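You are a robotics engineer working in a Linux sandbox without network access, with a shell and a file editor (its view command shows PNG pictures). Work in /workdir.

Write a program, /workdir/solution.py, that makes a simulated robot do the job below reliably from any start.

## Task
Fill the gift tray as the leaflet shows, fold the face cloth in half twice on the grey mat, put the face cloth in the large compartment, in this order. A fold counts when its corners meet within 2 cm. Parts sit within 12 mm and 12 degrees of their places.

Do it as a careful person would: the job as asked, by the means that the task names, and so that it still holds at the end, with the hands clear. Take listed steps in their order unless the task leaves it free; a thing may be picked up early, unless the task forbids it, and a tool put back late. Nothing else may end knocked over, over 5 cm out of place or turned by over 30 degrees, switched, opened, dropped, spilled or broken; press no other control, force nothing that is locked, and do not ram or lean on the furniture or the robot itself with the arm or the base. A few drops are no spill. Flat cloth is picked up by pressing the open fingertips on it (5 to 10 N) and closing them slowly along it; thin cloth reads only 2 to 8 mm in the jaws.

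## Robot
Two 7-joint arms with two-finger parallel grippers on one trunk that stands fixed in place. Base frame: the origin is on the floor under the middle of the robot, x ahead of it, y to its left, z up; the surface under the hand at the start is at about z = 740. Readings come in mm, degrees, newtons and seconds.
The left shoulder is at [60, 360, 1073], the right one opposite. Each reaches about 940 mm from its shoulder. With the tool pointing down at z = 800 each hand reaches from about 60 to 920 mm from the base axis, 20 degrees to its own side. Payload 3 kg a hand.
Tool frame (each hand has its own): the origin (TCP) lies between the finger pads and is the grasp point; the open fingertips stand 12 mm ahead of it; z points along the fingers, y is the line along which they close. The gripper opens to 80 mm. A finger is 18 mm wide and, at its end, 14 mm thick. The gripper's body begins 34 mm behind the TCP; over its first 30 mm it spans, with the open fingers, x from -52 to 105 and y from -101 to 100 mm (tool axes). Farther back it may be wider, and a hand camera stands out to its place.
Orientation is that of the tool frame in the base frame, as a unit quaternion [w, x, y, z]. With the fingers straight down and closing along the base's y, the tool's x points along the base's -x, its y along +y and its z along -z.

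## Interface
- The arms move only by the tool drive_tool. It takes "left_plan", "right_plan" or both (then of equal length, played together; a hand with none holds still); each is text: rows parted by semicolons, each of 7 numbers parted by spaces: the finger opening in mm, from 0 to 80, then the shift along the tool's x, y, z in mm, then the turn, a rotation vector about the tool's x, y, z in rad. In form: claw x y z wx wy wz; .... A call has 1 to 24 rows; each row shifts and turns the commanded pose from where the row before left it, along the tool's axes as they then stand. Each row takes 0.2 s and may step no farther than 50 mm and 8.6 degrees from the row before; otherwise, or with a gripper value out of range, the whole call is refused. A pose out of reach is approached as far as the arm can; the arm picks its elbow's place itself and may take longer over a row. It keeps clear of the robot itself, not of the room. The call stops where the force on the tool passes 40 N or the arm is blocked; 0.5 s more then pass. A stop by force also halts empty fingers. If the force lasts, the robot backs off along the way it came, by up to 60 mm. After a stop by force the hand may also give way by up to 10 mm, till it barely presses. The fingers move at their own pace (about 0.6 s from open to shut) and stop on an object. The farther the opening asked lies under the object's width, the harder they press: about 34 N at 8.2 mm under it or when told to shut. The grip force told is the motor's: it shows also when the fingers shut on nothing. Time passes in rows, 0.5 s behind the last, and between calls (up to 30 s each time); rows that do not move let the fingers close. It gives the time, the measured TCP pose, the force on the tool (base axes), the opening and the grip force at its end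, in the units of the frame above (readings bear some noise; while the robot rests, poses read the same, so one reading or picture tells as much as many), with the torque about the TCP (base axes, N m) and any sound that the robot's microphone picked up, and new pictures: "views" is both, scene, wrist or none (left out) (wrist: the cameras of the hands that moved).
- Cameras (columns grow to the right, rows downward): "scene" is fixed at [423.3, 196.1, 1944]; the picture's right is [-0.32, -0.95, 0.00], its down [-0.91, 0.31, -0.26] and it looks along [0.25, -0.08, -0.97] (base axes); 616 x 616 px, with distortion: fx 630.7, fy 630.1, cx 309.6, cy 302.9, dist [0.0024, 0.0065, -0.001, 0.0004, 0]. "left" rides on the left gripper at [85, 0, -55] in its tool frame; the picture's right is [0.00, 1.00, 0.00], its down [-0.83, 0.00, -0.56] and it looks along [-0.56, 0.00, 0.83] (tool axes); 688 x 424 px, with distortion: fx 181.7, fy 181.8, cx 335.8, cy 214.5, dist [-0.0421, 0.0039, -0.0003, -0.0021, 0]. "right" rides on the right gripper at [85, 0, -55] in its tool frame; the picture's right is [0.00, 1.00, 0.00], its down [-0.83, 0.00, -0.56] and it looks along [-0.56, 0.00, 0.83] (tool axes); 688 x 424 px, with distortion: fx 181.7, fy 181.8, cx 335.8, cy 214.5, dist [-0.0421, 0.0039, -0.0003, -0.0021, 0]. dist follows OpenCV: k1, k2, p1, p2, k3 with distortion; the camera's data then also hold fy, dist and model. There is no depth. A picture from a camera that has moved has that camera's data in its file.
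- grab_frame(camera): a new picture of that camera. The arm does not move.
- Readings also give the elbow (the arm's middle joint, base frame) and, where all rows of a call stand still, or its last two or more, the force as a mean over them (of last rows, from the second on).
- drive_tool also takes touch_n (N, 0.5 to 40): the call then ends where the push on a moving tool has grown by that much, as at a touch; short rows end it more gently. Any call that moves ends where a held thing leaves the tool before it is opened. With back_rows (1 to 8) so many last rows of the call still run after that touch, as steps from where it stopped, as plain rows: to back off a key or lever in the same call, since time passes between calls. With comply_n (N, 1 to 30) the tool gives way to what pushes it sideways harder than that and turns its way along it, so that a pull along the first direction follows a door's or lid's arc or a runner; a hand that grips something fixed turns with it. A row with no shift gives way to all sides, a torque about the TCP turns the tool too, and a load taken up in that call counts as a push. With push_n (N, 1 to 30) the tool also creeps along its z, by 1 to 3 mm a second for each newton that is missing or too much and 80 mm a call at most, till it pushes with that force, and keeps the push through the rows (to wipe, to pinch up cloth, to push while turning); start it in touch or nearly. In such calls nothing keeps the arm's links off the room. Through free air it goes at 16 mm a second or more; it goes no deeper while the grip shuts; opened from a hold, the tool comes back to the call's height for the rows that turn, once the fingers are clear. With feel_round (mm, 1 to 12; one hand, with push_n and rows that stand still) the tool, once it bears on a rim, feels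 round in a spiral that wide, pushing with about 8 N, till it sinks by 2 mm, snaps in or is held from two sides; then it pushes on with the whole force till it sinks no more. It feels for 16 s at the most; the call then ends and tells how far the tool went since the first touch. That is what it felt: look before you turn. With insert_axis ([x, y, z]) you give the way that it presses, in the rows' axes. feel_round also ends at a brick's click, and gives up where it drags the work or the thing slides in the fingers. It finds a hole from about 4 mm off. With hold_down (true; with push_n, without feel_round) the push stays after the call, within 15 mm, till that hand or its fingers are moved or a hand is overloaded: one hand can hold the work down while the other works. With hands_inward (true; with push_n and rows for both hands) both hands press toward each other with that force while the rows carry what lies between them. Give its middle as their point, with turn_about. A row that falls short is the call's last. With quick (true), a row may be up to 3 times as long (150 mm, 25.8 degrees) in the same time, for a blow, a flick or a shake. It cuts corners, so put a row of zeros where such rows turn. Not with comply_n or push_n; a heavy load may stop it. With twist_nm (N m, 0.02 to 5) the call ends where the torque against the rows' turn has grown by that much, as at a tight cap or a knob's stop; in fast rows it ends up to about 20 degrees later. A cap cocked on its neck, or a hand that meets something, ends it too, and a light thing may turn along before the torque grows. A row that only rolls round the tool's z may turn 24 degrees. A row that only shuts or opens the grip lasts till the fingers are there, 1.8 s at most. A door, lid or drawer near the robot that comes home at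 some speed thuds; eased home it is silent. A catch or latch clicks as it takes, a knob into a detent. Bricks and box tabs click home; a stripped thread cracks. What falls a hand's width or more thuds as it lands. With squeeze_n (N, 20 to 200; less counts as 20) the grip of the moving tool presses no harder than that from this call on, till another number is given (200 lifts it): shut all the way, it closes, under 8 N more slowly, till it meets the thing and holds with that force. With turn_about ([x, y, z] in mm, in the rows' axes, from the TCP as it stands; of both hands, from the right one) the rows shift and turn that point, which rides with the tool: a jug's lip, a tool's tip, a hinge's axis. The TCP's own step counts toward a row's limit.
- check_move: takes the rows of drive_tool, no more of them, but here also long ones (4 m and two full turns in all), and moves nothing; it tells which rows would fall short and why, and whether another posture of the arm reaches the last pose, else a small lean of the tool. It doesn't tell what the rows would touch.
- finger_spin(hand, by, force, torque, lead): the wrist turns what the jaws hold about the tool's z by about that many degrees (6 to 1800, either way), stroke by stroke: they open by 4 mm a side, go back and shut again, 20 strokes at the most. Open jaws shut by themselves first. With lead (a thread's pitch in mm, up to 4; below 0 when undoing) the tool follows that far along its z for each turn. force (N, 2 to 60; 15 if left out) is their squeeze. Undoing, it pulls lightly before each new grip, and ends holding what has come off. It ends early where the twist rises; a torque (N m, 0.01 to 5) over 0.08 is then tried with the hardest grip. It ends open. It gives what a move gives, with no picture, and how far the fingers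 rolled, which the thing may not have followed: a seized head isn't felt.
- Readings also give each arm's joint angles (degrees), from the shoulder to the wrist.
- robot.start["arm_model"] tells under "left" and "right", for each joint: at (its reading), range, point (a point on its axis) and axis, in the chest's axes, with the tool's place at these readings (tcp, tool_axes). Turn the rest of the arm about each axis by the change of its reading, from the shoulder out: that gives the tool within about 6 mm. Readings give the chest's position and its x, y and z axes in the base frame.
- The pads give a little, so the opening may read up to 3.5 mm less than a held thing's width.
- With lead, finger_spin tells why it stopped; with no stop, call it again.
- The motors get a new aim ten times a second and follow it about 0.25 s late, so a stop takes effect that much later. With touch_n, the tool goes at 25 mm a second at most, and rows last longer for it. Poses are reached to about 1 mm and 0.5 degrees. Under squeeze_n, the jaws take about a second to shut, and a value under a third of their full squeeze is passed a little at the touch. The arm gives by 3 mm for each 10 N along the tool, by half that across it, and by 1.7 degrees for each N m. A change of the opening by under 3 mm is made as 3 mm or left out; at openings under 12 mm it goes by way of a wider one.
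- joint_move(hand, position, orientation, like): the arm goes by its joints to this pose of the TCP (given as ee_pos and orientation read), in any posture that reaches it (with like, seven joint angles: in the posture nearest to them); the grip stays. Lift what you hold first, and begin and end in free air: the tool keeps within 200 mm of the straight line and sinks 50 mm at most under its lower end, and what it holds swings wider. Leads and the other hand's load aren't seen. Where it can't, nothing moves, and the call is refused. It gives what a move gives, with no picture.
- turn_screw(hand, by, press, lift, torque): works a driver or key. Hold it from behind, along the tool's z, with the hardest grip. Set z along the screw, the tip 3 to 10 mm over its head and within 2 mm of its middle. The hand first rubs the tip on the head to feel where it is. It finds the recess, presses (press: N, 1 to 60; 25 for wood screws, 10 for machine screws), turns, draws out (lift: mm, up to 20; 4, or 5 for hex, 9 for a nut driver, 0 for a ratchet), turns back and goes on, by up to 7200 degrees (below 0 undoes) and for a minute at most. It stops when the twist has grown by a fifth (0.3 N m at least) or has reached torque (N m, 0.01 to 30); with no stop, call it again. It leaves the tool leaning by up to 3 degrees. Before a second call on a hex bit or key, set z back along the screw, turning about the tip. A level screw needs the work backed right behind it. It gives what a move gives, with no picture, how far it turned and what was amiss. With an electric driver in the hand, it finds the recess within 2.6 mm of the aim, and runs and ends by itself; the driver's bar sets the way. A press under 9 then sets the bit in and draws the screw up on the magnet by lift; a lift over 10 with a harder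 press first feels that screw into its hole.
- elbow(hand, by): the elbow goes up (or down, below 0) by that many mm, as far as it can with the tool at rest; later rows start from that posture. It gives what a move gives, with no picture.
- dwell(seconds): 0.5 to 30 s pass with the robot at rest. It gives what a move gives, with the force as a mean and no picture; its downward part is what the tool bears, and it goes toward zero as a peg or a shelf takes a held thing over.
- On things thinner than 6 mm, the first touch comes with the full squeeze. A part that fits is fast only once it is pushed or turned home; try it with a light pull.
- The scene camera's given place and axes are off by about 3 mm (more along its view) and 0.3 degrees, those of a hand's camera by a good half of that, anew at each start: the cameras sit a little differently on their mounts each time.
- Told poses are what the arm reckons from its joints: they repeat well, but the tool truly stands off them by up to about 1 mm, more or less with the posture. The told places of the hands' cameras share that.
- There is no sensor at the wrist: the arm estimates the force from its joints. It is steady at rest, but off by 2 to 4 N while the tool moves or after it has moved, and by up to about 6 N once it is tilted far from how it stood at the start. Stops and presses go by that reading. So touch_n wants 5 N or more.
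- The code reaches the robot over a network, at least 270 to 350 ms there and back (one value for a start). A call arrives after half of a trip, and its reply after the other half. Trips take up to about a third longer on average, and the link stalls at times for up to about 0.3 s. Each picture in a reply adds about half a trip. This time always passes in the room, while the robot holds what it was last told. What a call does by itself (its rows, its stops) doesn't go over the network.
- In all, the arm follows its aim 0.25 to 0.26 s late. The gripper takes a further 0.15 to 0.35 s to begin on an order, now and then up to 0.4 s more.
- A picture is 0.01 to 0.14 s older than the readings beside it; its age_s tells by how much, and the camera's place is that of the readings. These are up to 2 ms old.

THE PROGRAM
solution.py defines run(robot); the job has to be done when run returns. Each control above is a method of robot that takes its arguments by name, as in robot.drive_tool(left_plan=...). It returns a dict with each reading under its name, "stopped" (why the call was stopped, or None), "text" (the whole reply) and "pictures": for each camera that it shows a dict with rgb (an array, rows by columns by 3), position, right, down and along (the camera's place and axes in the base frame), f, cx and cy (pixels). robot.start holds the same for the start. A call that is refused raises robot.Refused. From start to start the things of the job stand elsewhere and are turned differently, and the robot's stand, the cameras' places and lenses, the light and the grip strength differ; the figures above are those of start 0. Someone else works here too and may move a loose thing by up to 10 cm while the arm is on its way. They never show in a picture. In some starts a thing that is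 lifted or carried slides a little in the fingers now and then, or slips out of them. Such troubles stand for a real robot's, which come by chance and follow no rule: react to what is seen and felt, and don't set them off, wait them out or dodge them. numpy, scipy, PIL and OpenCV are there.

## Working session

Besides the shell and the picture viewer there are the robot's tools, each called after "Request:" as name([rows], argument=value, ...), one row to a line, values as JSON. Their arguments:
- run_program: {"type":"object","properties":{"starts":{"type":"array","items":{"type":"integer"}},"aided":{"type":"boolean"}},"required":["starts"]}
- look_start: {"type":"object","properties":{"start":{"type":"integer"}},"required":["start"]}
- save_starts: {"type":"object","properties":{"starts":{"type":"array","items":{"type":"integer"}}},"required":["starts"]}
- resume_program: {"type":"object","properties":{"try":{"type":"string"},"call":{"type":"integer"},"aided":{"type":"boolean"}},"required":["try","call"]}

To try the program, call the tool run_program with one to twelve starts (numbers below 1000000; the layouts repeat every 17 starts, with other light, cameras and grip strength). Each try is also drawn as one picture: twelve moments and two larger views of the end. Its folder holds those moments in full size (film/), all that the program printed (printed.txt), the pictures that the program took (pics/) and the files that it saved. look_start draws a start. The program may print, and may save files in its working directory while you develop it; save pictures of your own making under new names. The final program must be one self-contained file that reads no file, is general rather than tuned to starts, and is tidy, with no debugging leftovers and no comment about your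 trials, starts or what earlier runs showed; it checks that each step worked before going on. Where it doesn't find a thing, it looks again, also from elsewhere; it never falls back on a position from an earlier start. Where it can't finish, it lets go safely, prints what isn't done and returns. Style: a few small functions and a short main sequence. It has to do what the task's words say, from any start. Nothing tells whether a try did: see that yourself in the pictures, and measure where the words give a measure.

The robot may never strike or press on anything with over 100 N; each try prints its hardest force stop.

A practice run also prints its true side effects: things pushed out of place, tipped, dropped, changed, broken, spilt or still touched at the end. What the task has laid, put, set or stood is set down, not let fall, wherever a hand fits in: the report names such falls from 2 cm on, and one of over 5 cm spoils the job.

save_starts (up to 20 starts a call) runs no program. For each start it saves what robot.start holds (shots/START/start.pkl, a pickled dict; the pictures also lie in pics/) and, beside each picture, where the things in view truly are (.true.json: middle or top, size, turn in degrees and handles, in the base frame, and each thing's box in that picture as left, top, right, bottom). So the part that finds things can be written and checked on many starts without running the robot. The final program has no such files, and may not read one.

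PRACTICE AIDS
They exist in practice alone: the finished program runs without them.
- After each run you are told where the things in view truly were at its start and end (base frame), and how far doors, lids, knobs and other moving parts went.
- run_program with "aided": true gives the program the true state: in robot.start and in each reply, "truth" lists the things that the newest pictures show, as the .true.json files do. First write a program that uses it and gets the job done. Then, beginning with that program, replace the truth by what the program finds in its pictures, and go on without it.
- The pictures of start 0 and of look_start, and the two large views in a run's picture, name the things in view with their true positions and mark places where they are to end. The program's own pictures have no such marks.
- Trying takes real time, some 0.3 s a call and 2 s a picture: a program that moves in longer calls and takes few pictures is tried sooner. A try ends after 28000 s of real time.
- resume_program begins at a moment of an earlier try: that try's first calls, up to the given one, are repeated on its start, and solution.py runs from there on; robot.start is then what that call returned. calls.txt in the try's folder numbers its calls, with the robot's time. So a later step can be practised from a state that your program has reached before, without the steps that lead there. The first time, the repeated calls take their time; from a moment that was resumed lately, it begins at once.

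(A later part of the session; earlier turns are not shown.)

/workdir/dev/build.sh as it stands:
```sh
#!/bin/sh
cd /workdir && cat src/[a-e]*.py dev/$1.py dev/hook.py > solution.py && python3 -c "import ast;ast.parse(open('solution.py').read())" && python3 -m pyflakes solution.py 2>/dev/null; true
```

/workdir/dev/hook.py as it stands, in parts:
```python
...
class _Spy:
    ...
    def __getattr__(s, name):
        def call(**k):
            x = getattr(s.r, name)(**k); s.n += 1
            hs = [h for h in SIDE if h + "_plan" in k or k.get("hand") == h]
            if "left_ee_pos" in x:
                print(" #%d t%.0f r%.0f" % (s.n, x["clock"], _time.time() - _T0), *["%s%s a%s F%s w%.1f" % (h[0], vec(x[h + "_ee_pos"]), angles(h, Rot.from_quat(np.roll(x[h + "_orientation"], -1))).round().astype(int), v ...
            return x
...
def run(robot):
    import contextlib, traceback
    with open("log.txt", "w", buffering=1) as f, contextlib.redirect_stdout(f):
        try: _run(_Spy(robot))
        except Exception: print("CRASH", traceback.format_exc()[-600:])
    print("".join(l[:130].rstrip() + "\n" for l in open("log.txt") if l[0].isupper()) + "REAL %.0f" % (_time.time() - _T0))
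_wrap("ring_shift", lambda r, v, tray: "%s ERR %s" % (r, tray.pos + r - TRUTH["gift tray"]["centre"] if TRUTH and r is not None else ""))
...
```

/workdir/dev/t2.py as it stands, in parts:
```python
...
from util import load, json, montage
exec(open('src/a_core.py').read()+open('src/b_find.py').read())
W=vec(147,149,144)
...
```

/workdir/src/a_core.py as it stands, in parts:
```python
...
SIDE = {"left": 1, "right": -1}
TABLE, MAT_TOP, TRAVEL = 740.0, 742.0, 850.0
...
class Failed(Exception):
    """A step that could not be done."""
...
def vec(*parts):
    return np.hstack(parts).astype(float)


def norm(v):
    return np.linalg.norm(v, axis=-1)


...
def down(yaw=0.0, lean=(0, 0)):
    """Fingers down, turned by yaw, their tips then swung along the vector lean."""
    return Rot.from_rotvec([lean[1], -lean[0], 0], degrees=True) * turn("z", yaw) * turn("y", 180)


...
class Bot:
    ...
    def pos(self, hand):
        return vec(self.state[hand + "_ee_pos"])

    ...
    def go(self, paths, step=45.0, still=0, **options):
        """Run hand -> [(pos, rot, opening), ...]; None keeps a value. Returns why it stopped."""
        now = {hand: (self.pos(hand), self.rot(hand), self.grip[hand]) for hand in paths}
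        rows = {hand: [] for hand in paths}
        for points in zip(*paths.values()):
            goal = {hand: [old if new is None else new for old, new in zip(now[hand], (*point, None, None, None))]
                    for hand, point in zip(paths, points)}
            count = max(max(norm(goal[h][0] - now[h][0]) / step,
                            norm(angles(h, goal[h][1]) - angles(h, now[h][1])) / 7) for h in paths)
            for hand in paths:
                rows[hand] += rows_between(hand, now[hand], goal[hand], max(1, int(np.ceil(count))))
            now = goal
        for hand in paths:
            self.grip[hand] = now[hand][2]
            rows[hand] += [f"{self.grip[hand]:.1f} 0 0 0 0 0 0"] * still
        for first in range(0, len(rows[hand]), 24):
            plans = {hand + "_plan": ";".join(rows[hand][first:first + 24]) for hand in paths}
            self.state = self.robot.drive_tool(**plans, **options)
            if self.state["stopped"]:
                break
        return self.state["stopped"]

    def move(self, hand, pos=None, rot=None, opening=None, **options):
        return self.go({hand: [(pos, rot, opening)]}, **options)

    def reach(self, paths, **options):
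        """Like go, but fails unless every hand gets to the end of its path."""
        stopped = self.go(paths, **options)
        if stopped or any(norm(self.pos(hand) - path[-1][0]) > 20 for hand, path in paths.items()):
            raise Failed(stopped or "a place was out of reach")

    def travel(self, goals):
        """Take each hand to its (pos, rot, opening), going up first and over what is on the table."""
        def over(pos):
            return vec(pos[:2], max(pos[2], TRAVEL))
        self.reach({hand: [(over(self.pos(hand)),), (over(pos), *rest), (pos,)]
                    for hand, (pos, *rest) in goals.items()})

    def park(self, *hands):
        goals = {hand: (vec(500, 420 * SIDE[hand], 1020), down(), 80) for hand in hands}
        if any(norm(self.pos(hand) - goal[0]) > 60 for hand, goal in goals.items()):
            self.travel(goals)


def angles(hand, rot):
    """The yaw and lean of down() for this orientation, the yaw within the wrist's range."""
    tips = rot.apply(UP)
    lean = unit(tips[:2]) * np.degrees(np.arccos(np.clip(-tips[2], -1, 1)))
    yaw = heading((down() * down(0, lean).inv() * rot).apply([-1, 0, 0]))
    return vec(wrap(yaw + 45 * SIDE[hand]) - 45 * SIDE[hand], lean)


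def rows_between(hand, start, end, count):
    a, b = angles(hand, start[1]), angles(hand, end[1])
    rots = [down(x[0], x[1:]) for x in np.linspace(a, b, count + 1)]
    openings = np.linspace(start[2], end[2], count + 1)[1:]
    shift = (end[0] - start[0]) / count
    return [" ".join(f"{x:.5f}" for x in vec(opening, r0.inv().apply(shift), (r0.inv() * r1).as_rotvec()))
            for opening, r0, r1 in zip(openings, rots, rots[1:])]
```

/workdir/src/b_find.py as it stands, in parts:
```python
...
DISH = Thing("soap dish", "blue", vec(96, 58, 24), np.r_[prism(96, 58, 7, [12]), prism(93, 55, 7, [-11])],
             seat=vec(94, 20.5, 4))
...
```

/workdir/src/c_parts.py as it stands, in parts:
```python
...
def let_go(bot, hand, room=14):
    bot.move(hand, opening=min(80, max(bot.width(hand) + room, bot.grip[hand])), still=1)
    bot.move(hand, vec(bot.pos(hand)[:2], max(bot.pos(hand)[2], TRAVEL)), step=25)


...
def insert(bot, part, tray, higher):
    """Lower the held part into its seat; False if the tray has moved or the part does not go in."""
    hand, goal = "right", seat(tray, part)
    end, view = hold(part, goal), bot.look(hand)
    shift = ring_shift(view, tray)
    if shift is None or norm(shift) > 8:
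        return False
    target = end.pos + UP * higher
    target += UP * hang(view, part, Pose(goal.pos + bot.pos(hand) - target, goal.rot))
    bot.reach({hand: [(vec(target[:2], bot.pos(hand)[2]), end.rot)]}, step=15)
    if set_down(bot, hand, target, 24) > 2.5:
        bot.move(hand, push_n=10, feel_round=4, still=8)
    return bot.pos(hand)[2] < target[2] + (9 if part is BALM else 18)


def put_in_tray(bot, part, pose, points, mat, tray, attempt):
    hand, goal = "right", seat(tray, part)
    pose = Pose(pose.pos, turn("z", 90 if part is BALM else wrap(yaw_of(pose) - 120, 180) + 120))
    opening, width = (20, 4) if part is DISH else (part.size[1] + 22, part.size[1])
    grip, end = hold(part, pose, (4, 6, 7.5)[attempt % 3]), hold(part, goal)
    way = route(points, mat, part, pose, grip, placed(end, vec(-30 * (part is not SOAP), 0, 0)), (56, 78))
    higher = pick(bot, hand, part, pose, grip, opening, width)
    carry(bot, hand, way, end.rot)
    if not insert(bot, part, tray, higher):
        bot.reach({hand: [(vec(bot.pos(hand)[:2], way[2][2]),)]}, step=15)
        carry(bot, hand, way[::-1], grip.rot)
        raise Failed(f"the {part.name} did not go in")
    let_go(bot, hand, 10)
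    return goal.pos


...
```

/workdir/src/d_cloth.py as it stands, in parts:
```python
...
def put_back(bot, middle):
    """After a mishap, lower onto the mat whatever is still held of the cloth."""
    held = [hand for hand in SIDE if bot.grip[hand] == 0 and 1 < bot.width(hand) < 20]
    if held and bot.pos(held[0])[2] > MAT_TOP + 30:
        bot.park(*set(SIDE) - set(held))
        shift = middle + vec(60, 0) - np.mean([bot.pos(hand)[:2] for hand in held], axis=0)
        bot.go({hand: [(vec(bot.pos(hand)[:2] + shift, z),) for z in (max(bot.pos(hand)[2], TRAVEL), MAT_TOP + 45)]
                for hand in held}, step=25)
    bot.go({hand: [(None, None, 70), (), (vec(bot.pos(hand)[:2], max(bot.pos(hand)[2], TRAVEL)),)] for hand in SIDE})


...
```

```bash
cd /workdir; python3 - <<'E'
def edit(p,*pairs):
    s=open(p).read()
    for a,b in pairs:
        assert s.count(a)==1,(a,s.count(a)); s=s.replace(a,b)
    open(p,'w').write(s)
s=open('src/a_core.py').read()
old=s[s.index('    def travel(self, goals):'):s.index('def angles(hand, rot):')]
edit('src/a_core.py',(old,'''    def travel(self, goals):
        """Take each empty hand to its (pos, rot, opening), going up first and over what is on the table."""
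        def paths():
            return {hand: [(over(self.pos(hand)),), (over(pos), *rest), (pos,)] for hand, (pos, *rest) in goals.items()}

        self.park(*filter(self.twisted, goals))
        try:
            self.reach(paths())
        except Failed:
            if self.state["stopped"]:
                raise
            self.park(*SIDE)
            self.reach(paths())

    def twisted(self, hand):
        return any(abs(self.state[hand + "_joint angles"][joint]) > 75 for joint in (2, 4))

    def park(self, *hands):
        """Take the hands out of the way, with their elbows up and their wrists straight."""
        for hand in hands:
            spot = vec(610, 470 * SIDE[hand], 1020)
            if norm(self.pos(hand) - spot) > 60 or self.twisted(hand):
                if self.go({hand: [(over(self.pos(hand)),), (spot, down(), 80)]}):
                    raise Failed(self.state["stopped"])
                try:
                    self.state = self.robot.joint_move(hand=hand, position=spot.tolist(), orientation=[0, 0, 1, 0],
                                                       like=[-10, 5, 0, 125, 0, 50, -10])
                except self.robot.Refused as reason:
                    raise Failed(reason)


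def over(pos):
    return vec(pos[:2], max(pos[2], TRAVEL))


'''),
('''            if self.state["stopped"]:
                break
''','''            if self.state["stopped"] or "out of reach" in self.state["text"]:
                break
'''))
edit('src/c_parts.py',
('bot.move(hand, vec(bot.pos(hand)[:2], max(bot.pos(hand)[2], TRAVEL)), step=25)','bot.move(hand, over(bot.pos(hand)), step=25)'),
('target, 24) > 2.5:','target, 24) > (15 if part is DISH else 2.5):'),
('(4, 6, 7.5)[attempt % 3]','(3, 5)[attempt % 2]'))
edit('src/d_cloth.py',('(vec(bot.pos(hand)[:2], max(bot.pos(hand)[2], TRAVEL)),)','(over(bot.pos(hand)),)'))
edit('dev/hook.py',('''*["%s%s a%s F%s w%.1f" % (h[0],''','''*["%s%s a%s F%s w%.1f j%d,%d" % (h[0],'''),
('''x[h + "_grip_width"]) for h in hs],''','''x[h + "_grip_width"], *x[h + "_joint angles"][2:5:2]) for h in hs], name if name != "drive_tool" else "", *["SHORT " + l[55:] for l in x["text"].split("\\n") if "out of reach" in l],'''),
('''if l[0].isupper()) + "REAL''','''if l[0].isupper())[-900:] + "REAL'''))
E
grep -n "def force\|\.force(" src/*.py; dev/build.sh m_all
```

```text
src/a_core.py:136:    def force(self, hand):
```

Request:
run_program(starts=[1,2,3,4,5,9,10,11], aided=true)

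```text
start 1: the program ran to its end; ended at 882 s after 374 calls; force stops 0; side effects: none; picture: runs/031_start1/film.png
truly, at the start (base frame, mm): soap dish middle [617.0, 251.0, 752.0], turned 155.0 degrees; gift soap middle [502.0, 270.0, 752.0], turned 153.0 degrees; lip balm stick middle [773.0, 238.0, 770.0], turned -96.0 degrees; face cloth middle [685.0, -49.0, 763.0], its own corners [[700.0, 23.0, 748.0], [628.0, -42.0, 745.0], [690.0, -184.0, 745.0], [762.0, 5.0, 745.0]], 32% lying open; grey mat top [655.0, -10.0, 742.0], turned -90.0 degrees; large compartment top [578.0, -325.0, 746.0], turned -90.0 degrees; thumb nut middle [495.0, 595.0, 748.0], turned -90.0 degrees; short divider middle [555.0, 880.0, 768.0], turned 0.0 degrees; slab mould base middle [645.0, 700.0, 784.0], turned -90.0 degrees; short divider middle [555.0, 920.0, 768.0], turned 0.0 degrees; board holder middle [555.0, 940.0, 749.0], turned 0.0 degrees; gift tray middle [625.0, -325.0, 754.0], turned -90.0 degrees; side wall middle [577.0, 432.0, 768.0], turned -90.0 degrees; side wall middle [622.0, 432.0, 768.0], turned -90.0 degrees; clamp bar middle [780.0, 700.0, 746.0], turned -90.0 degrees; long divider middle [667.0, 432.0, 768.0], turned -90.0 degrees
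truly, at the end (base frame, mm): soap dish middle [719.0, -306.0, 758.0], turned 90.0 degrees; gift soap middle [719.0, -306.0, 774.0], turned 90.0 degrees; lip balm stick middle [719.0, -392.0, 776.0], turned -95.0 degrees; face cloth middle [579.0, -328.0, 759.0], its own corners [[518.0, -260.0, 749.0], [521.0, -256.0, 758.0], [516.0, -260.0, 763.0], [519.0, -268.0, 771.0]], 26% lying open; grey mat top [655.0, -10.0, 742.0], turned -90.0 degrees; large compartment top [578.0, -325.0, 746.0], turned -90.0 degrees; side wall middle [622.0, 432.0, 768.0], turned -90.0 degrees; side wall middle [577.0, 432.0, 768.0], turned -90.0 degrees; long divider middle [667.0, 432.0, 768.0], turned -90.0 degrees; long divider middle [712.0, 432.0, 768.0], turned -90.0 degrees; board holder middle [645.0, 432.0, 749.0], turned -90.0 degrees; brown mailer left inner wall middle [580.0, -554.0, 741.0], turned to -0.0 degrees (shut 90.0, open 0.0); brown mailer left wall top middle [580.0, -585.0, 741.0], turned to -0.0 degrees (shut 90.0, open 0.0); gift tray middle [625.0, -325.0, 754.0], turned -90.0 degrees; brown mailer left outer wall middle [580.0, -617.0, 741.0], turned to -0.0 degrees (shut 90.0, open 0.0); thumb nut middle [495.0, 595.0, 748.0], turned -90.0 degrees
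truly, parts that move: brown mailer left inner wall turns from 90 (shut) to 0 (open) degrees: -0 at the start, -0 to -0 on the way, -0 at the end; brown mailer left wall top turns from 90 (shut) to 0 (open) degrees: -0 at the start, -0 to -0 on the way, -0 at the end; brown mailer left back ear turns from 90 (shut) to 0 (open) degrees: 0 at the start, 0 to 0 on the way, 0 at the end; brown mailer left lid wing turns from 90 (shut) to 0 (open) degrees: 0 at the start, 0 to 0 on the way, 0 at the end; brown mailer left outer wall turns from 90 (shut) to 0 (open) degrees: -0 at the start, -0 to -0 on the way, -0 at the end; brown mailer left front ear turns from 90 (shut) to 0 (open) degrees: -0 at the start, -0 to -0 on the way, -0 at the end; brown mailer back wall turns from 90 (shut) to 0 (open) degrees: -0 at the start, -0 to -0 on the way, -0 at the end; brown mailer front wall turns from 90 (shut) to 0 (open) degrees: 0 at the start, 0 to 0 on the way, 0 at the end
G fold 17 [[1,7],[-12,13]] (0.1s)
G slide 12 [[1,7],[-6,11]] by [9. 0.] (0.0s)
G fold 8 [[1,7],[-4,5],[2,-1]] (0.0s)
G short10 8 [[1,7],[-4,5],[2,-1]] (0.0s)
G short16 15 [[3,4],[-1,0],[2,-11]] (0.0s)
G slide 12 [[3,4],[-2,0],[1,-8]] by [-0.  9.] (0.0s)
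G short12 12 [[3,4],[-2,0],[1,-8]] (0.0s)
Done.
REAL 1584

start 2: the program ran to its end; ended at 1377 s after 599 calls; force stops 0; side effects: none; picture: runs/031_start2/film.png
truly, at the start (base frame, mm): soap dish middle [806.0, 407.0, 752.0], turned -154.0 degrees; gift soap middle [502.0, 398.0, 752.0], turned 93.0 degrees; lip balm stick middle [610.0, 352.0, 770.0], turned -97.0 degrees; face cloth middle [652.0, 39.0, 764.0], its own corners [[669.0, 112.0, 749.0], [605.0, 48.0, 745.0], [676.0, -91.0, 745.0], [729.0, 98.0, 745.0]], 31% lying open; grey mat top [655.0, 90.0, 742.0], turned -90.0 degrees; large compartment top [578.0, -225.0, 746.0], turned -90.0 degrees; gift tray middle [625.0, -225.0, 754.0], turned -90.0 degrees; side wall middle [622.0, 532.0, 768.0], turned -90.0 degrees; side wall middle [577.0, 532.0, 768.0], turned -90.0 degrees; long divider middle [667.0, 532.0, 768.0], turned -90.0 degrees; long divider middle [712.0, 532.0, 768.0], turned -90.0 degrees; board holder middle [645.0, 532.0, 749.0], turned -90.0 degrees; brown mailer left inner wall middle [580.0, -454.0, 741.0], turned to -0.0 degrees (shut 90.0, open 0.0)
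truly, at the end (base frame, mm): soap dish middle [718.0, -205.0, 758.0], turned 89.0 degrees; gift soap middle [718.0, -205.0, 774.0], turned 90.0 degrees; lip balm stick middle [716.0, -292.0, 776.0], turned -99.0 degrees; face cloth middle [579.0, -232.0, 759.0], its own corners [[513.0, -174.0, 749.0], [512.0, -176.0, 771.0], [514.0, -163.0, 760.0], [515.0, -171.0, 754.0]], 26% lying open; grey mat top [655.0, 90.0, 742.0], turned -90.0 degrees; large compartment top [576.0, -225.0, 746.0], turned -90.0 degrees; side wall middle [622.0, 532.0, 768.0], turned -90.0 degrees; side wall middle [577.0, 532.0, 768.0], turned -90.0 degrees; long divider middle [667.0, 532.0, 768.0], turned -90.0 degrees; long divider middle [712.0, 532.0, 768.0], turned -90.0 degrees; brown mailer left wall top middle [580.0, -485.0, 741.0], turned to -0.0 degrees (shut 90.0, open 0.0); brown mailer left inner wall middle [580.0, -454.0, 741.0], turned to -0.0 degrees (shut 90.0, open 0.0); board holder middle [645.0, 532.0, 749.0], turned -90.0 degrees; brown mailer left outer wall middle [580.0, -517.0, 741.0], turned to -0.0 degrees (shut 90.0, open 0.0); brown mailer left back ear middle [659.0, -528.0, 741.0], turned to 0.0 degrees (shut 90.0, open 0.0); brown mailer left front ear middle [500.0, -528.0, 741.0], turned to -0.0 degrees (shut 90.0, open 0.0)
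truly, parts that move: brown mailer left inner wall turns from 90 (shut) to 0 (open) degrees: -0 at the start, -0 to -0 on the way, -0 at the end; brown mailer left wall top turns from 90 (shut) to 0 (open) degrees: -0 at the start, -0 to -0 on the way, -0 at the end; brown mailer left outer wall turns from 90 (shut) to 0 (open) degrees: -0 at the start, -0 to -0 on the way, -0 at the end; brown mailer left front ear turns from 90 (shut) to 0 (open) degrees: -0 at the start, -0 to -0 on the way, -0 at the end; brown mailer left back ear turns from 90 (shut) to 0 (open) degrees: 0 at the start, 0 to 0 on the way, 0 at the end; brown mailer left lid wing turns from 90 (shut) to 0 (open) degrees: 0 at the start, 0 to 0 on the way, 0 at the end; brown mailer back wall turns from 90 (shut) to 0 (open) degrees: -0 at the start, -0 to -0 on the way, -0 at the end; brown mailer front wall turns from 90 (shut) to 0 (open) degrees: 0 at the start, 0 to 0 on the way, 0 at the end
Looking again: stopped in row 4 (right hand): the held thing left the tool; the commanded pose is now the measured one
Looking again: stopped in row 5 (right hand): the held thing left the tool; the commanded pose is now the measured one
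Looking again: stopped in row 4 (right hand): the held thing left the tool; the commanded pose is now the measured one
Looking again: the hand did not get to the lip balm
Looking again: the face cloth is not in the fingers
Looking again: the face cloth is not in the fingers
Looking again: the face cloth is not in the fingers
G fold 12 [[1,4],[-2,12]] (0.1s)
G fold 12 [[2,5],[1,9],[0,-3]] (0.0s)
G short15 12 [[2,5],[1,9],[0,-3]] (0.0s)
G short16 13 [[3,2],[2,6],[0,-7]] (0.0s)
G slide 13 [[2,3],[1,11],[-1,-2]] by [-1.  9.] (0.0s)
G short15 13 [[2,3],[1,11],[-1,-2]] (0.0s)
Done.
REAL 2328

start 3: the program ran to its end; ended at 876 s after 388 calls; force stops 0; side effects: none; picture: runs/031_start3/film.png
truly, at the start (base frame, mm): soap dish middle [930.0, 214.0, 752.0], turned 33.0 degrees; gift soap middle [511.0, 251.0, 752.0], turned -73.0 degrees; lip balm stick middle [644.0, 275.0, 770.0], turned 88.0 degrees; face cloth middle [663.0, -52.0, 764.0], its own corners [[683.0, 19.0, 749.0], [615.0, -43.0, 745.0], [661.0, -184.0, 745.0], [742.0, 0.0, 749.0]], 31% lying open; grey mat top [655.0, -10.0, 742.0], turned -90.0 degrees; large compartment top [578.0, -325.0, 746.0], turned -90.0 degrees; thumb nut middle [495.0, 595.0, 748.0], turned -90.0 degrees; gift tray middle [625.0, -325.0, 754.0], turned -90.0 degrees; side wall middle [577.0, 432.0, 768.0], turned -90.0 degrees; slab mould base middle [645.0, 700.0, 784.0], turned -90.0 degrees; short divider middle [555.0, 880.0, 768.0], turned 0.0 degrees; side wall middle [622.0, 432.0, 768.0], turned -90.0 degrees; short divider middle [555.0, 920.0, 768.0], turned 0.0 degrees; gift tray leaflet middle [946.0, -125.0, 873.0], turned -91.0 degrees
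truly, at the end (base frame, mm): soap dish middle [717.0, -306.0, 758.0], turned -91.0 degrees; gift soap middle [718.0, -305.0, 774.0], turned -90.0 degrees; lip balm stick middle [718.0, -391.0, 776.0], turned 88.0 degrees; face cloth middle [578.0, -332.0, 759.0], its own corners [[519.0, -271.0, 749.0], [514.0, -270.0, 757.0], [514.0, -261.0, 762.0], [515.0, -275.0, 773.0]], 26% lying open; grey mat top [655.0, -10.0, 742.0], turned -90.0 degrees; large compartment top [578.0, -325.0, 746.0], turned -90.0 degrees; side wall middle [622.0, 432.0, 768.0], turned -90.0 degrees; side wall middle [577.0, 432.0, 768.0], turned -90.0 degrees; long divider middle [667.0, 432.0, 768.0], turned -90.0 degrees; long divider middle [712.0, 432.0, 768.0], turned -90.0 degrees; board holder middle [645.0, 432.0, 749.0], turned -90.0 degrees; brown mailer left inner wall middle [580.0, -554.0, 741.0], turned to -0.0 degrees (shut 90.0, open 0.0); brown mailer left wall top middle [580.0, -585.0, 741.0], turned to -0.0 degrees (shut 90.0, open 0.0); gift tray middle [625.0, -325.0, 754.0], turned -90.0 degrees; brown mailer left outer wall middle [580.0, -617.0, 741.0], turned to -0.0 degrees (shut 90.0, open 0.0); thumb nut middle [495.0, 595.0, 748.0], turned -90.0 degrees
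truly, parts that move: brown mailer left inner wall turns from 90 (shut) to 0 (open) degrees: -0 at the start, -0 to -0 on the way, -0 at the end; brown mailer left wall top turns from 90 (shut) to 0 (open) degrees: -0 at the start, -0 to -0 on the way, -0 at the end; brown mailer left back ear turns from 90 (shut) to 0 (open) degrees: 0 at the start, 0 to 0 on the way, 0 at the end; brown mailer left lid wing turns from 90 (shut) to 0 (open) degrees: 0 at the start, 0 to 0 on the way, 0 at the end; brown mailer left outer wall turns from 90 (shut) to 0 (open) degrees: -0 at the start, -0 to -0 on the way, -0 at the end; brown mailer left front ear turns from 90 (shut) to 0 (open) degrees: -0 at the start, -0 to -0 on the way, -0 at the end; brown mailer back wall turns from 90 (shut) to 0 (open) degrees: -0 at the start, -0 to -0 on the way, -0 at the end; brown mailer lid turns from 90 (shut) to 0 (open) degrees: -0 at the start, -0 to -0 on the way, -0 at the end
G fold 25 [[-7,3],[-21,14]] (0.1s)
G slide 9 [[-7,3],[-3,9]] by [21.  0.] (0.0s)
G fold 15 [[-7,4],[-8,13],[-6,-1]] (0.0s)
G short16 15 [[-7,4],[-8,13],[-6,-1]] (0.0s)
G short16 14 [[-5,1],[-5,10],[-4,-4]] (0.0s)
Done.
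REAL 1506

start 4: the program ran to its end; ended at 1972 s after 862 calls; force stops 0; side effects: none; picture: runs/031_start4/film.png
truly, at the start (base frame, mm): soap dish middle [788.0, 217.0, 752.0], turned -8.0 degrees; gift soap middle [633.0, 234.0, 752.0], turned 96.0 degrees; lip balm stick middle [593.0, 310.0, 770.0], turned 96.0 degrees; face cloth middle [763.0, 12.0, 763.0], its own corners [[795.0, 73.0, 748.0], [708.0, 30.0, 745.0], [721.0, -113.0, 745.0], [853.0, 44.0, 747.0]], 32% lying open; grey mat top [705.0, -10.0, 742.0], turned -90.0 degrees; large compartment top [628.0, -325.0, 746.0], turned -90.0 degrees; side wall middle [627.0, 432.0, 768.0], turned -90.0 degrees; side wall middle [672.0, 432.0, 768.0], turned -90.0 degrees; gift tray middle [675.0, -325.0, 754.0], turned -90.0 degrees; long divider middle [717.0, 432.0, 768.0], turned -90.0 degrees; board holder middle [695.0, 432.0, 749.0], turned -90.0 degrees; long divider middle [762.0, 432.0, 768.0], turned -90.0 degrees; thumb nut middle [545.0, 595.0, 748.0], turned -90.0 degrees
truly, at the end (base frame, mm): soap dish middle [768.0, -306.0, 758.0], turned -90.0 degrees; gift soap middle [731.0, 0.0, 754.0], turned 90.0 degrees; lip balm stick middle [770.0, -391.0, 776.0], turned 96.0 degrees; face cloth middle [634.0, -332.0, 759.0], its own corners [[568.0, -274.0, 749.0], [570.0, -277.0, 774.0], [564.0, -267.0, 767.0], [570.0, -271.0, 754.0]], 26% lying open; grey mat top [705.0, -10.0, 742.0], turned -90.0 degrees; large compartment top [628.0, -325.0, 746.0], turned -90.0 degrees; side wall middle [627.0, 432.0, 768.0], turned -90.0 degrees; side wall middle [672.0, 432.0, 768.0], turned -90.0 degrees; gift tray leaflet middle [999.0, -85.0, 873.0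], turned -90.0 degrees; long divider middle [717.0, 432.0, 768.0], turned -90.0 degrees; board holder middle [695.0, 432.0, 749.0], turned -90.0 degrees; long divider middle [762.0, 432.0, 768.0], turned -90.0 degrees; thumb nut middle [545.0, 595.0, 748.0], turned -90.0 degrees; gift tray middle [675.0, -325.0, 754.0], turned -90.0 degrees; slab mould base middle [695.0, 700.0, 784.0], turned -90.0 degrees; clamp bar middle [830.0, 700.0, 746.0], turned -90.0 degrees
truly, parts that move: brown mailer left inner wall turns from 90 (shut) to 0 (open) degrees: -0 at the start, -0 to -0 on the way, -0 at the end; brown mailer left wall top turns from 90 (shut) to 0 (open) degrees: -0 at the start, -0 to -0 on the way, -0 at the end; brown mailer left back ear turns from 90 (shut) to 0 (open) degrees: 0 at the start, 0 to 0 on the way, 0 at the end; brown mailer left lid wing turns from 90 (shut) to 0 (open) degrees: 0 at the start, 0 to 0 on the way, 0 at the end; brown mailer left outer wall turns from 90 (shut) to 0 (open) degrees: -0 at the start, -0 to -0 on the way, -0 at the end; brown mailer left front ear turns from 90 (shut) to 0 (open) degrees: -0 at the start, -0 to -0 on the way, -0 at the end; brown mailer back wall turns from 90 (shut) to 0 (open) degrees: -0 at the start, -0 to -0 on the way, -0 at the end; brown mailer lid turns from 90 (shut) to 0 (open) degrees: -0 at the start, -0 to -0 on the way, -0 at the end
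G fold 11 [[-1,-1],[-9,7]] (0.1s)
G slide 9 [[-1,-1],[-7,7]] by [9. 0.] (0.0s)
G fold 9 [[0,4],[-6,7],[1,0]] (0.0s)
G short10 9 [[0,4],[-6,7],[1,0]] (0.0s)
G short14 11 [[2,3],[-4,7],[2,-3]] (0.0s)
Looking again: the gift soap did not go in
Looking again: the gift soap did not go in
Looking again: the gift soap did not go in
Looking again: the gift soap did not go in
Looking again: the gift soap did not go in
Looking again: the gift soap did not go in
Looking again: the gift soap did not go in
Looking again: the gift soap did not go in
Looking again: the gift soap did not go in
Looking again: the gift soap did not go in
Looking again: the gift soap did not go in
Looking again: the gift soap did not go in
Looking again: the gift soap did not go in
Stopped, because the gift soap is not in its place. Not done: see that the parts still sit in the tray.
REAL 2890

start 5: the program ran to its end; ended at 875 s after 398 calls; force stops 0; side effects: none; picture: runs/031_start5/film.png
truly, at the start (base frame, mm): soap dish middle [756.0, 278.0, 752.0], turned -27.0 degrees; gift soap middle [552.0, 339.0, 752.0], turned -72.0 degrees; lip balm stick middle [653.0, 291.0, 770.0], turned 4.0 degrees; face cloth middle [719.0, 53.0, 763.0], its own corners [[731.0, 113.0, 749.0], [664.0, 43.0, 745.0], [739.0, -88.0, 745.0], [775.0, 110.0, 745.0]], 32% lying open; grey mat top [705.0, 40.0, 742.0], turned -90.0 degrees; large compartment top [628.0, -275.0, 746.0], turned -90.0 degrees; gift tray middle [675.0, -275.0, 754.0], turned -90.0 degrees; side wall middle [627.0, 482.0, 768.0], turned -90.0 degrees; side wall middle [672.0, 482.0, 768.0], turned -90.0 degrees; long divider middle [717.0, 482.0, 768.0], turned -90.0 degrees; board holder middle [695.0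, 482.0, 749.0], turned -90.0 degrees; long divider middle [762.0, 482.0, 768.0], turned -90.0 degrees; brown mailer left inner wall middle [630.0, -504.0, 741.0], turned to -0.0 degrees (shut 90.0, open 0.0); brown mailer left wall top middle [630.0, -535.0, 741.0], turned to -0.0 degrees (shut 90.0, open 0.0)
truly, at the end (base frame, mm): soap dish middle [764.0, -253.0, 758.0], turned -90.0 degrees; gift soap middle [767.0, -252.0, 774.0], turned -90.0 degrees; lip balm stick middle [769.0, -341.0, 776.0], turned 5.0 degrees; face cloth middle [632.0, -282.0, 760.0], its own corners [[565.0, -225.0, 749.0], [565.0, -223.0, 755.0], [567.0, -214.0, 761.0], [564.0, -228.0, 772.0]], 26% lying open; grey mat top [705.0, 40.0, 742.0], turned -90.0 degrees; large compartment top [628.0, -275.0, 746.0], turned -90.0 degrees; side wall middle [627.0, 482.0, 768.0], turned -90.0 degrees; side wall middle [672.0, 482.0, 768.0], turned -90.0 degrees; long divider middle [717.0, 482.0, 768.0], turned -90.0 degrees; brown mailer left inner wall middle [630.0, -504.0, 741.0], turned to -0.0 degrees (shut 90.0, open 0.0); brown mailer left wall top middle [630.0, -535.0, 741.0], turned to -0.0 degrees (shut 90.0, open 0.0); board holder middle [695.0, 482.0, 749.0], turned -90.0 degrees; long divider middle [762.0, 482.0, 768.0], turned -90.0 degrees; brown mailer left outer wall middle [630.0, -567.0, 741.0], turned to -0.0 degrees (shut 90.0, open 0.0); brown mailer left front ear middle [550.0, -578.0, 741.0], turned to -0.0 degrees (shut 90.0, open 0.0); brown mailer left back ear middle [709.0, -578.0, 741.0], turned to 0.0 degrees (shut 90.0, open 0.0)
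truly, parts that move: brown mailer left inner wall turns from 90 (shut) to 0 (open) degrees: -0 at the start, -0 to -0 on the way, -0 at the end; brown mailer left wall top turns from 90 (shut) to 0 (open) degrees: -0 at the start, -0 to -0 on the way, -0 at the end; brown mailer left outer wall turns from 90 (shut) to 0 (open) degrees: -0 at the start, -0 to -0 on the way, -0 at the end; brown mailer left back ear turns from 90 (shut) to 0 (open) degrees: 0 at the start, 0 to 0 on the way, 0 at the end; brown mailer left lid wing turns from 90 (shut) to 0 (open) degrees: 0 at the start, 0 to 0 on the way, 0 at the end; brown mailer left front ear turns from 90 (shut) to 0 (open) degrees: -0 at the start, -0 to -0 on the way, -0 at the end; brown mailer front wall turns from 90 (shut) to 0 (open) degrees: 0 at the start, 0 to 0 on the way, 0 at the end; brown mailer back wall turns from 90 (shut) to 0 (open) degrees: -0 at the start, -0 to -0 on the way, -0 at the end
Looking again: stopped in row 4 (right hand): the held thing left the tool; the commanded pose is now the measured one
G fold 8 [[1,4],[1,8]] (0.1s)
G fold 16 [[1,5],[1,16],[-1,3]] (0.0s)
G short16 16 [[1,5],[1,16],[-1,2]] (0.0s)
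G short15 14 [[0,2],[2,11],[-1,-3]] (0.0s)
Done.
REAL 1500

start 9: the program ran to its end; ended at 1056 s after 475 calls; force stops 2, the hardest at 40 N; side effects: none; picture: runs/031_start9/film.png
truly, at the start (base frame, mm): soap dish middle [642.0, 260.0, 752.0], turned -4.0 degrees; gift soap middle [519.0, 240.0, 752.0], turned -32.0 degrees; lip balm stick middle [733.0, 293.0, 770.0], turned -12.0 degrees; face cloth middle [731.0, -50.0, 764.0], its own corners [[748.0, 23.0, 747.0], [680.0, -42.0, 745.0], [737.0, -186.0, 745.0], [813.0, 3.0, 746.0]], 33% lying open; grey mat top [655.0, -10.0, 742.0], turned -90.0 degrees; large compartment top [578.0, -325.0, 746.0], turned -90.0 degrees; thumb nut middle [495.0, 595.0, 748.0], turned -90.0 degrees; short divider middle [555.0, 880.0, 768.0], turned 0.0 degrees; short divider middle [555.0, 920.0, 768.0], turned 0.0 degrees; slab mould base middle [645.0, 700.0, 784.0], turned -90.0 degrees; board holder middle [555.0, 940.0, 749.0], turned 0.0 degrees; gift tray middle [625.0, -325.0, 754.0], turned -90.0 degrees; side wall middle [577.0, 432.0, 768.0], turned -90.0 degrees; clamp bar middle [780.0, 700.0, 746.0], turned -90.0 degrees; side wall middle [622.0, 432.0, 768.0], turned -90.0 degrees; long divider middle [667.0, 432.0, 768.0], turned -90.0 degrees
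truly, at the end (base frame, mm): soap dish middle [718.0, -305.0, 758.0], turned -90.0 degrees; gift soap middle [718.0, -306.0, 774.0], turned -91.0 degrees; lip balm stick middle [719.0, -392.0, 776.0], turned -11.0 degrees; face cloth middle [577.0, -334.0, 759.0], its own corners [[517.0, -275.0, 749.0], [511.0, -269.0, 754.0], [510.0, -264.0, 759.0], [519.0, -276.0, 772.0]], 27% lying open; grey mat top [655.0, -10.0, 742.0], turned -90.0 degrees; large compartment top [578.0, -325.0, 746.0], turned -90.0 degrees; side wall middle [622.0, 448.0, 768.0], turned -91.0 degrees; side wall middle [578.0, 432.0, 768.0], turned -90.0 degrees; long divider middle [667.0, 432.0, 768.0], turned -90.0 degrees; long divider middle [712.0, 432.0, 768.0], turned -90.0 degrees; board holder middle [645.0, 432.0, 749.0], turned -90.0 degrees; brown mailer left inner wall middle [580.0, -554.0, 741.0], turned to -0.0 degrees (shut 90.0, open 0.0); brown mailer left wall top middle [580.0, -585.0, 741.0], turned to -0.0 degrees (shut 90.0, open 0.0); gift tray middle [625.0, -325.0, 754.0], turned -90.0 degrees; brown mailer left outer wall middle [580.0, -617.0, 741.0], turned to -0.0 degrees (shut 90.0, open 0.0); thumb nut middle [495.0, 595.0, 748.0], turned -90.0 degrees
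truly, parts that move: brown mailer left inner wall turns from 90 (shut) to 0 (open) degrees: -0 at the start, -0 to -0 on the way, -0 at the end; brown mailer left wall top turns from 90 (shut) to 0 (open) degrees: -0 at the start, -0 to -0 on the way, -0 at the end; brown mailer left back ear turns from 90 (shut) to 0 (open) degrees: 0 at the start, 0 to 0 on the way, 0 at the end; brown mailer left lid wing turns from 90 (shut) to 0 (open) degrees: 0 at the start, 0 to 0 on the way, 0 at the end; brown mailer left outer wall turns from 90 (shut) to 0 (open) degrees: -0 at the start, -0 to -0 on the way, -0 at the end; brown mailer left front ear turns from 90 (shut) to 0 (open) degrees: -0 at the start, -0 to -0 on the way, -0 at the end; brown mailer back wall turns from 90 (shut) to 0 (open) degrees: -0 at the start, -0 to -0 on the way, -0 at the end; brown mailer front wall turns from 90 (shut) to 0 (open) degrees: 0 at the start, 0 to 0 on the way, 0 at the end
Looking again: the hand did not get to the soap dish
Looking again: the hand did not get to the soap dish
Looking again: the hand did not get to the soap dish
Looking again: the hand did not get to the soap dish
G fold 22 [[-9,6],[-18,14]] (0.1s)
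G slide 10 [[-8,6],[-6,9]] by [14.  0.] (0.0s)
G fold 17 [[-8,7],[-10,14],[-2,4]] (0.0s)
G short12 17 [[-8,7],[-10,14],[-2,4]] (0.0s)
G short14 15 [[-6,6],[-7,11],[2,-1]] (0.0s)
Done.
REAL 1781

start 10: the program ran to its end; ended at 1353 s after 576 calls; force stops 1, the hardest at 47 N; side effects: none; picture: runs/031_start10/film.png
truly, at the start (base frame, mm): soap dish middle [597.0, 230.0, 752.0], turned 91.0 degrees; gift soap middle [495.0, 250.0, 752.0], turned 164.0 degrees; lip balm stick middle [725.0, 250.0, 770.0], turned 128.0 degrees; face cloth middle [716.0, -45.0, 762.0], its own corners [[731.0, 21.0, 748.0], [662.0, -37.0, 745.0], [722.0, -184.0, 745.0], [785.0, 18.0, 745.0]], 34% lying open; grey mat top [655.0, -10.0, 742.0], turned -90.0 degrees; large compartment top [578.0, -325.0, 746.0], turned -90.0 degrees; side wall middle [577.0, 432.0, 768.0], turned -90.0 degrees; side wall middle [622.0, 432.0, 768.0], turned -90.0 degrees; long divider middle [667.0, 432.0, 768.0], turned -90.0 degrees; board holder middle [645.0, 432.0, 749.0], turned -90.0 degrees; long divider middle [712.0, 432.0, 768.0], turned -90.0 degrees; gift tray middle [625.0, -325.0, 754.0], turned -90.0 degrees; thumb nut middle [495.0, 595.0, 748.0], turned -90.0 degrees
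truly, at the end (base frame, mm): soap dish middle [719.0, -305.0, 758.0], turned 90.0 degrees; gift soap middle [720.0, -306.0, 774.0], turned 90.0 degrees; lip balm stick middle [719.0, -392.0, 776.0], turned 128.0 degrees; face cloth middle [582.0, -333.0, 759.0], its own corners [[516.0, -268.0, 764.0], [517.0, -272.0, 753.0], [514.0, -276.0, 749.0], [517.0, -276.0, 772.0]], 25% lying open; grey mat top [655.0, -10.0, 742.0], turned -90.0 degrees; large compartment top [578.0, -325.0, 746.0], turned -90.0 degrees; side wall middle [622.0, 432.0, 768.0], turned -90.0 degrees; side wall middle [577.0, 432.0, 768.0], turned -90.0 degrees; long divider middle [667.0, 432.0, 768.0], turned -90.0 degrees; long divider middle [712.0, 432.0, 768.0], turned -90.0 degrees; board holder middle [645.0, 432.0, 749.0], turned -90.0 degrees; brown mailer left inner wall middle [580.0, -554.0, 741.0], turned to -0.0 degrees (shut 90.0, open 0.0); brown mailer left wall top middle [580.0, -585.0, 741.0], turned to -0.0 degrees (shut 90.0, open 0.0); gift tray middle [625.0, -325.0, 754.0], turned -90.0 degrees; brown mailer left outer wall middle [580.0, -617.0, 741.0], turned to -0.0 degrees (shut 90.0, open 0.0); thumb nut middle [495.0, 595.0, 748.0], turned -90.0 degrees
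truly, parts that move: brown mailer left inner wall turns from 90 (shut) to 0 (open) degrees: -0 at the start, -0 to -0 on the way, -0 at the end; brown mailer left wall top turns from 90 (shut) to 0 (open) degrees: -0 at the start, -0 to -0 on the way, -0 at the end; brown mailer left back ear turns from 90 (shut) to 0 (open) degrees: 0 at the start, 0 to 0 on the way, 0 at the end; brown mailer left lid wing turns from 90 (shut) to 0 (open) degrees: 0 at the start, 0 to 0 on the way, 0 at the end; brown mailer left outer wall turns from 90 (shut) to 0 (open) degrees: -0 at the start, -0 to -0 on the way, -0 at the end; brown mailer left front ear turns from 90 (shut) to 0 (open) degrees: -0 at the start, -0 to -0 on the way, -0 at the end; brown mailer back wall turns from 90 (shut) to 0 (open) degrees: -0 at the start, -0 to -0 on the way, -0 at the end; brown mailer lid turns from 90 (shut) to 0 (open) degrees: -0 at the start, -0 to -0 on the way, -0 at the end
Looking again: stopped in row 6 (left hand): the force on the tool passed its limit at 47 N (the readings are from after the stop)
G fold 15 [[0,6],[-9,13]] (0.1s)
G slide 9 [[1,6],[1,9]] by [10.  0.] (0.0s)
G fold 17 [[1,6],[1,17],[1,2]] (0.0s)
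G short16 17 [[1,6],[1,17],[1,2]] (0.0s)
G slide 23 [[2,11],[3,23],[2,9]] by [0. 9.] (0.0s)
G short16 23 [[2,11],[3,23],[2,9]] (0.0s)
Starting over with the face cloth: the corners of the second fold do not meet
G fold 12 [[1,3],[-2,12]] (0.1s)
G fold 10 [[2,4],[0,10],[2,4]] (0.0s)
G short9 10 [[2,4],[0,10],[2,4]] (0.0s)
G short12 8 [[3,4],[2,8],[3,0]] (0.0s)
Done.
REAL 2546

start 11: the program ran to its end; ended at 863 s after 378 calls; force stops 0; side effects: none; picture: runs/031_start11/film.png
truly, at the start (base frame, mm): soap dish middle [849.0, 265.0, 752.0], turned 28.0 degrees; gift soap middle [501.0, 356.0, 752.0], turned -27.0 degrees; lip balm stick middle [601.0, 242.0, 770.0], turned 153.0 degrees; face cloth middle [642.0, -7.0, 764.0], its own corners [[631.0, 67.0, 748.0], [588.0, -22.0, 745.0], [681.0, -135.0, 745.0], [700.0, 70.0, 747.0]], 32% lying open; grey mat top [655.0, -10.0, 742.0], turned -90.0 degrees; large compartment top [578.0, -325.0, 746.0], turned -90.0 degrees; side wall middle [577.0, 432.0, 768.0], turned -90.0 degrees; side wall middle [622.0, 432.0, 768.0], turned -90.0 degrees; long divider middle [667.0, 432.0, 768.0], turned -90.0 degrees; board holder middle [645.0, 432.0, 749.0], turned -90.0 degrees; long divider middle [712.0, 432.0, 768.0], turned -90.0 degrees; gift tray middle [625.0, -325.0, 754.0], turned -90.0 degrees; thumb nut middle [495.0, 595.0, 748.0], turned -90.0 degrees; brown mailer left inner wall middle [580.0, -554.0, 741.0], turned to -0.0 degrees (shut 90.0, open 0.0)
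truly, at the end (base frame, mm): soap dish middle [719.0, -306.0, 758.0], turned -90.0 degrees; gift soap middle [719.0, -304.0, 774.0], turned -91.0 degrees; lip balm stick middle [718.0, -391.0, 776.0], turned 153.0 degrees; face cloth middle [582.0, -331.0, 759.0], its own corners [[521.0, -265.0, 754.0], [518.0, -268.0, 749.0], [519.0, -274.0, 771.0], [519.0, -263.0, 762.0]], 26% lying open; grey mat top [655.0, -10.0, 742.0], turned -90.0 degrees; large compartment top [578.0, -325.0, 746.0], turned -90.0 degrees; side wall middle [622.0, 432.0, 768.0], turned -90.0 degrees; side wall middle [577.0, 432.0, 768.0], turned -90.0 degrees; long divider middle [667.0, 432.0, 768.0], turned -90.0 degrees; long divider middle [712.0, 432.0, 768.0], turned -90.0 degrees; board holder middle [645.0, 432.0, 749.0], turned -90.0 degrees; brown mailer left inner wall middle [580.0, -554.0, 741.0], turned to -0.0 degrees (shut 90.0, open 0.0); brown mailer left wall top middle [580.0, -585.0, 741.0], turned to -0.0 degrees (shut 90.0, open 0.0); gift tray middle [625.0, -325.0, 754.0], turned -90.0 degrees; brown mailer left outer wall middle [580.0, -617.0, 741.0], turned to -0.0 degrees (shut 90.0, open 0.0); thumb nut middle [495.0, 595.0, 748.0], turned -90.0 degrees
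truly, parts that move: brown mailer left inner wall turns from 90 (shut) to 0 (open) degrees: -0 at the start, -0 to -0 on the way, -0 at the end; brown mailer left wall top turns from 90 (shut) to 0 (open) degrees: -0 at the start, -0 to -0 on the way, -0 at the end; brown mailer left back ear turns from 90 (shut) to 0 (open) degrees: 0 at the start, 0 to 0 on the way, 0 at the end; brown mailer left lid wing turns from 90 (shut) to 0 (open) degrees: 0 at the start, 0 to 0 on the way, 0 at the end; brown mailer left outer wall turns from 90 (shut) to 0 (open) degrees: -0 at the start, -0 to -0 on the way, -0 at the end; brown mailer left front ear turns from 90 (shut) to 0 (open) degrees: -0 at the start, -0 to -0 on the way, -0 at the end; brown mailer back wall turns from 90 (shut) to 0 (open) degrees: -0 at the start, -0 to -0 on the way, -0 at the end
Looking again: the hand did not get to the gift soap
G fold 13 [[2,4],[-7,12]] (0.1s)
G fold 7 [[3,5],[1,4],[6,-1]] (0.0s)
G short7 7 [[3,5],[1,4],[6,-1]] (0.0s)
G short14 11 [[3,3],[1,5],[1,-6]] (0.0s)
Done.
REAL 1576
```

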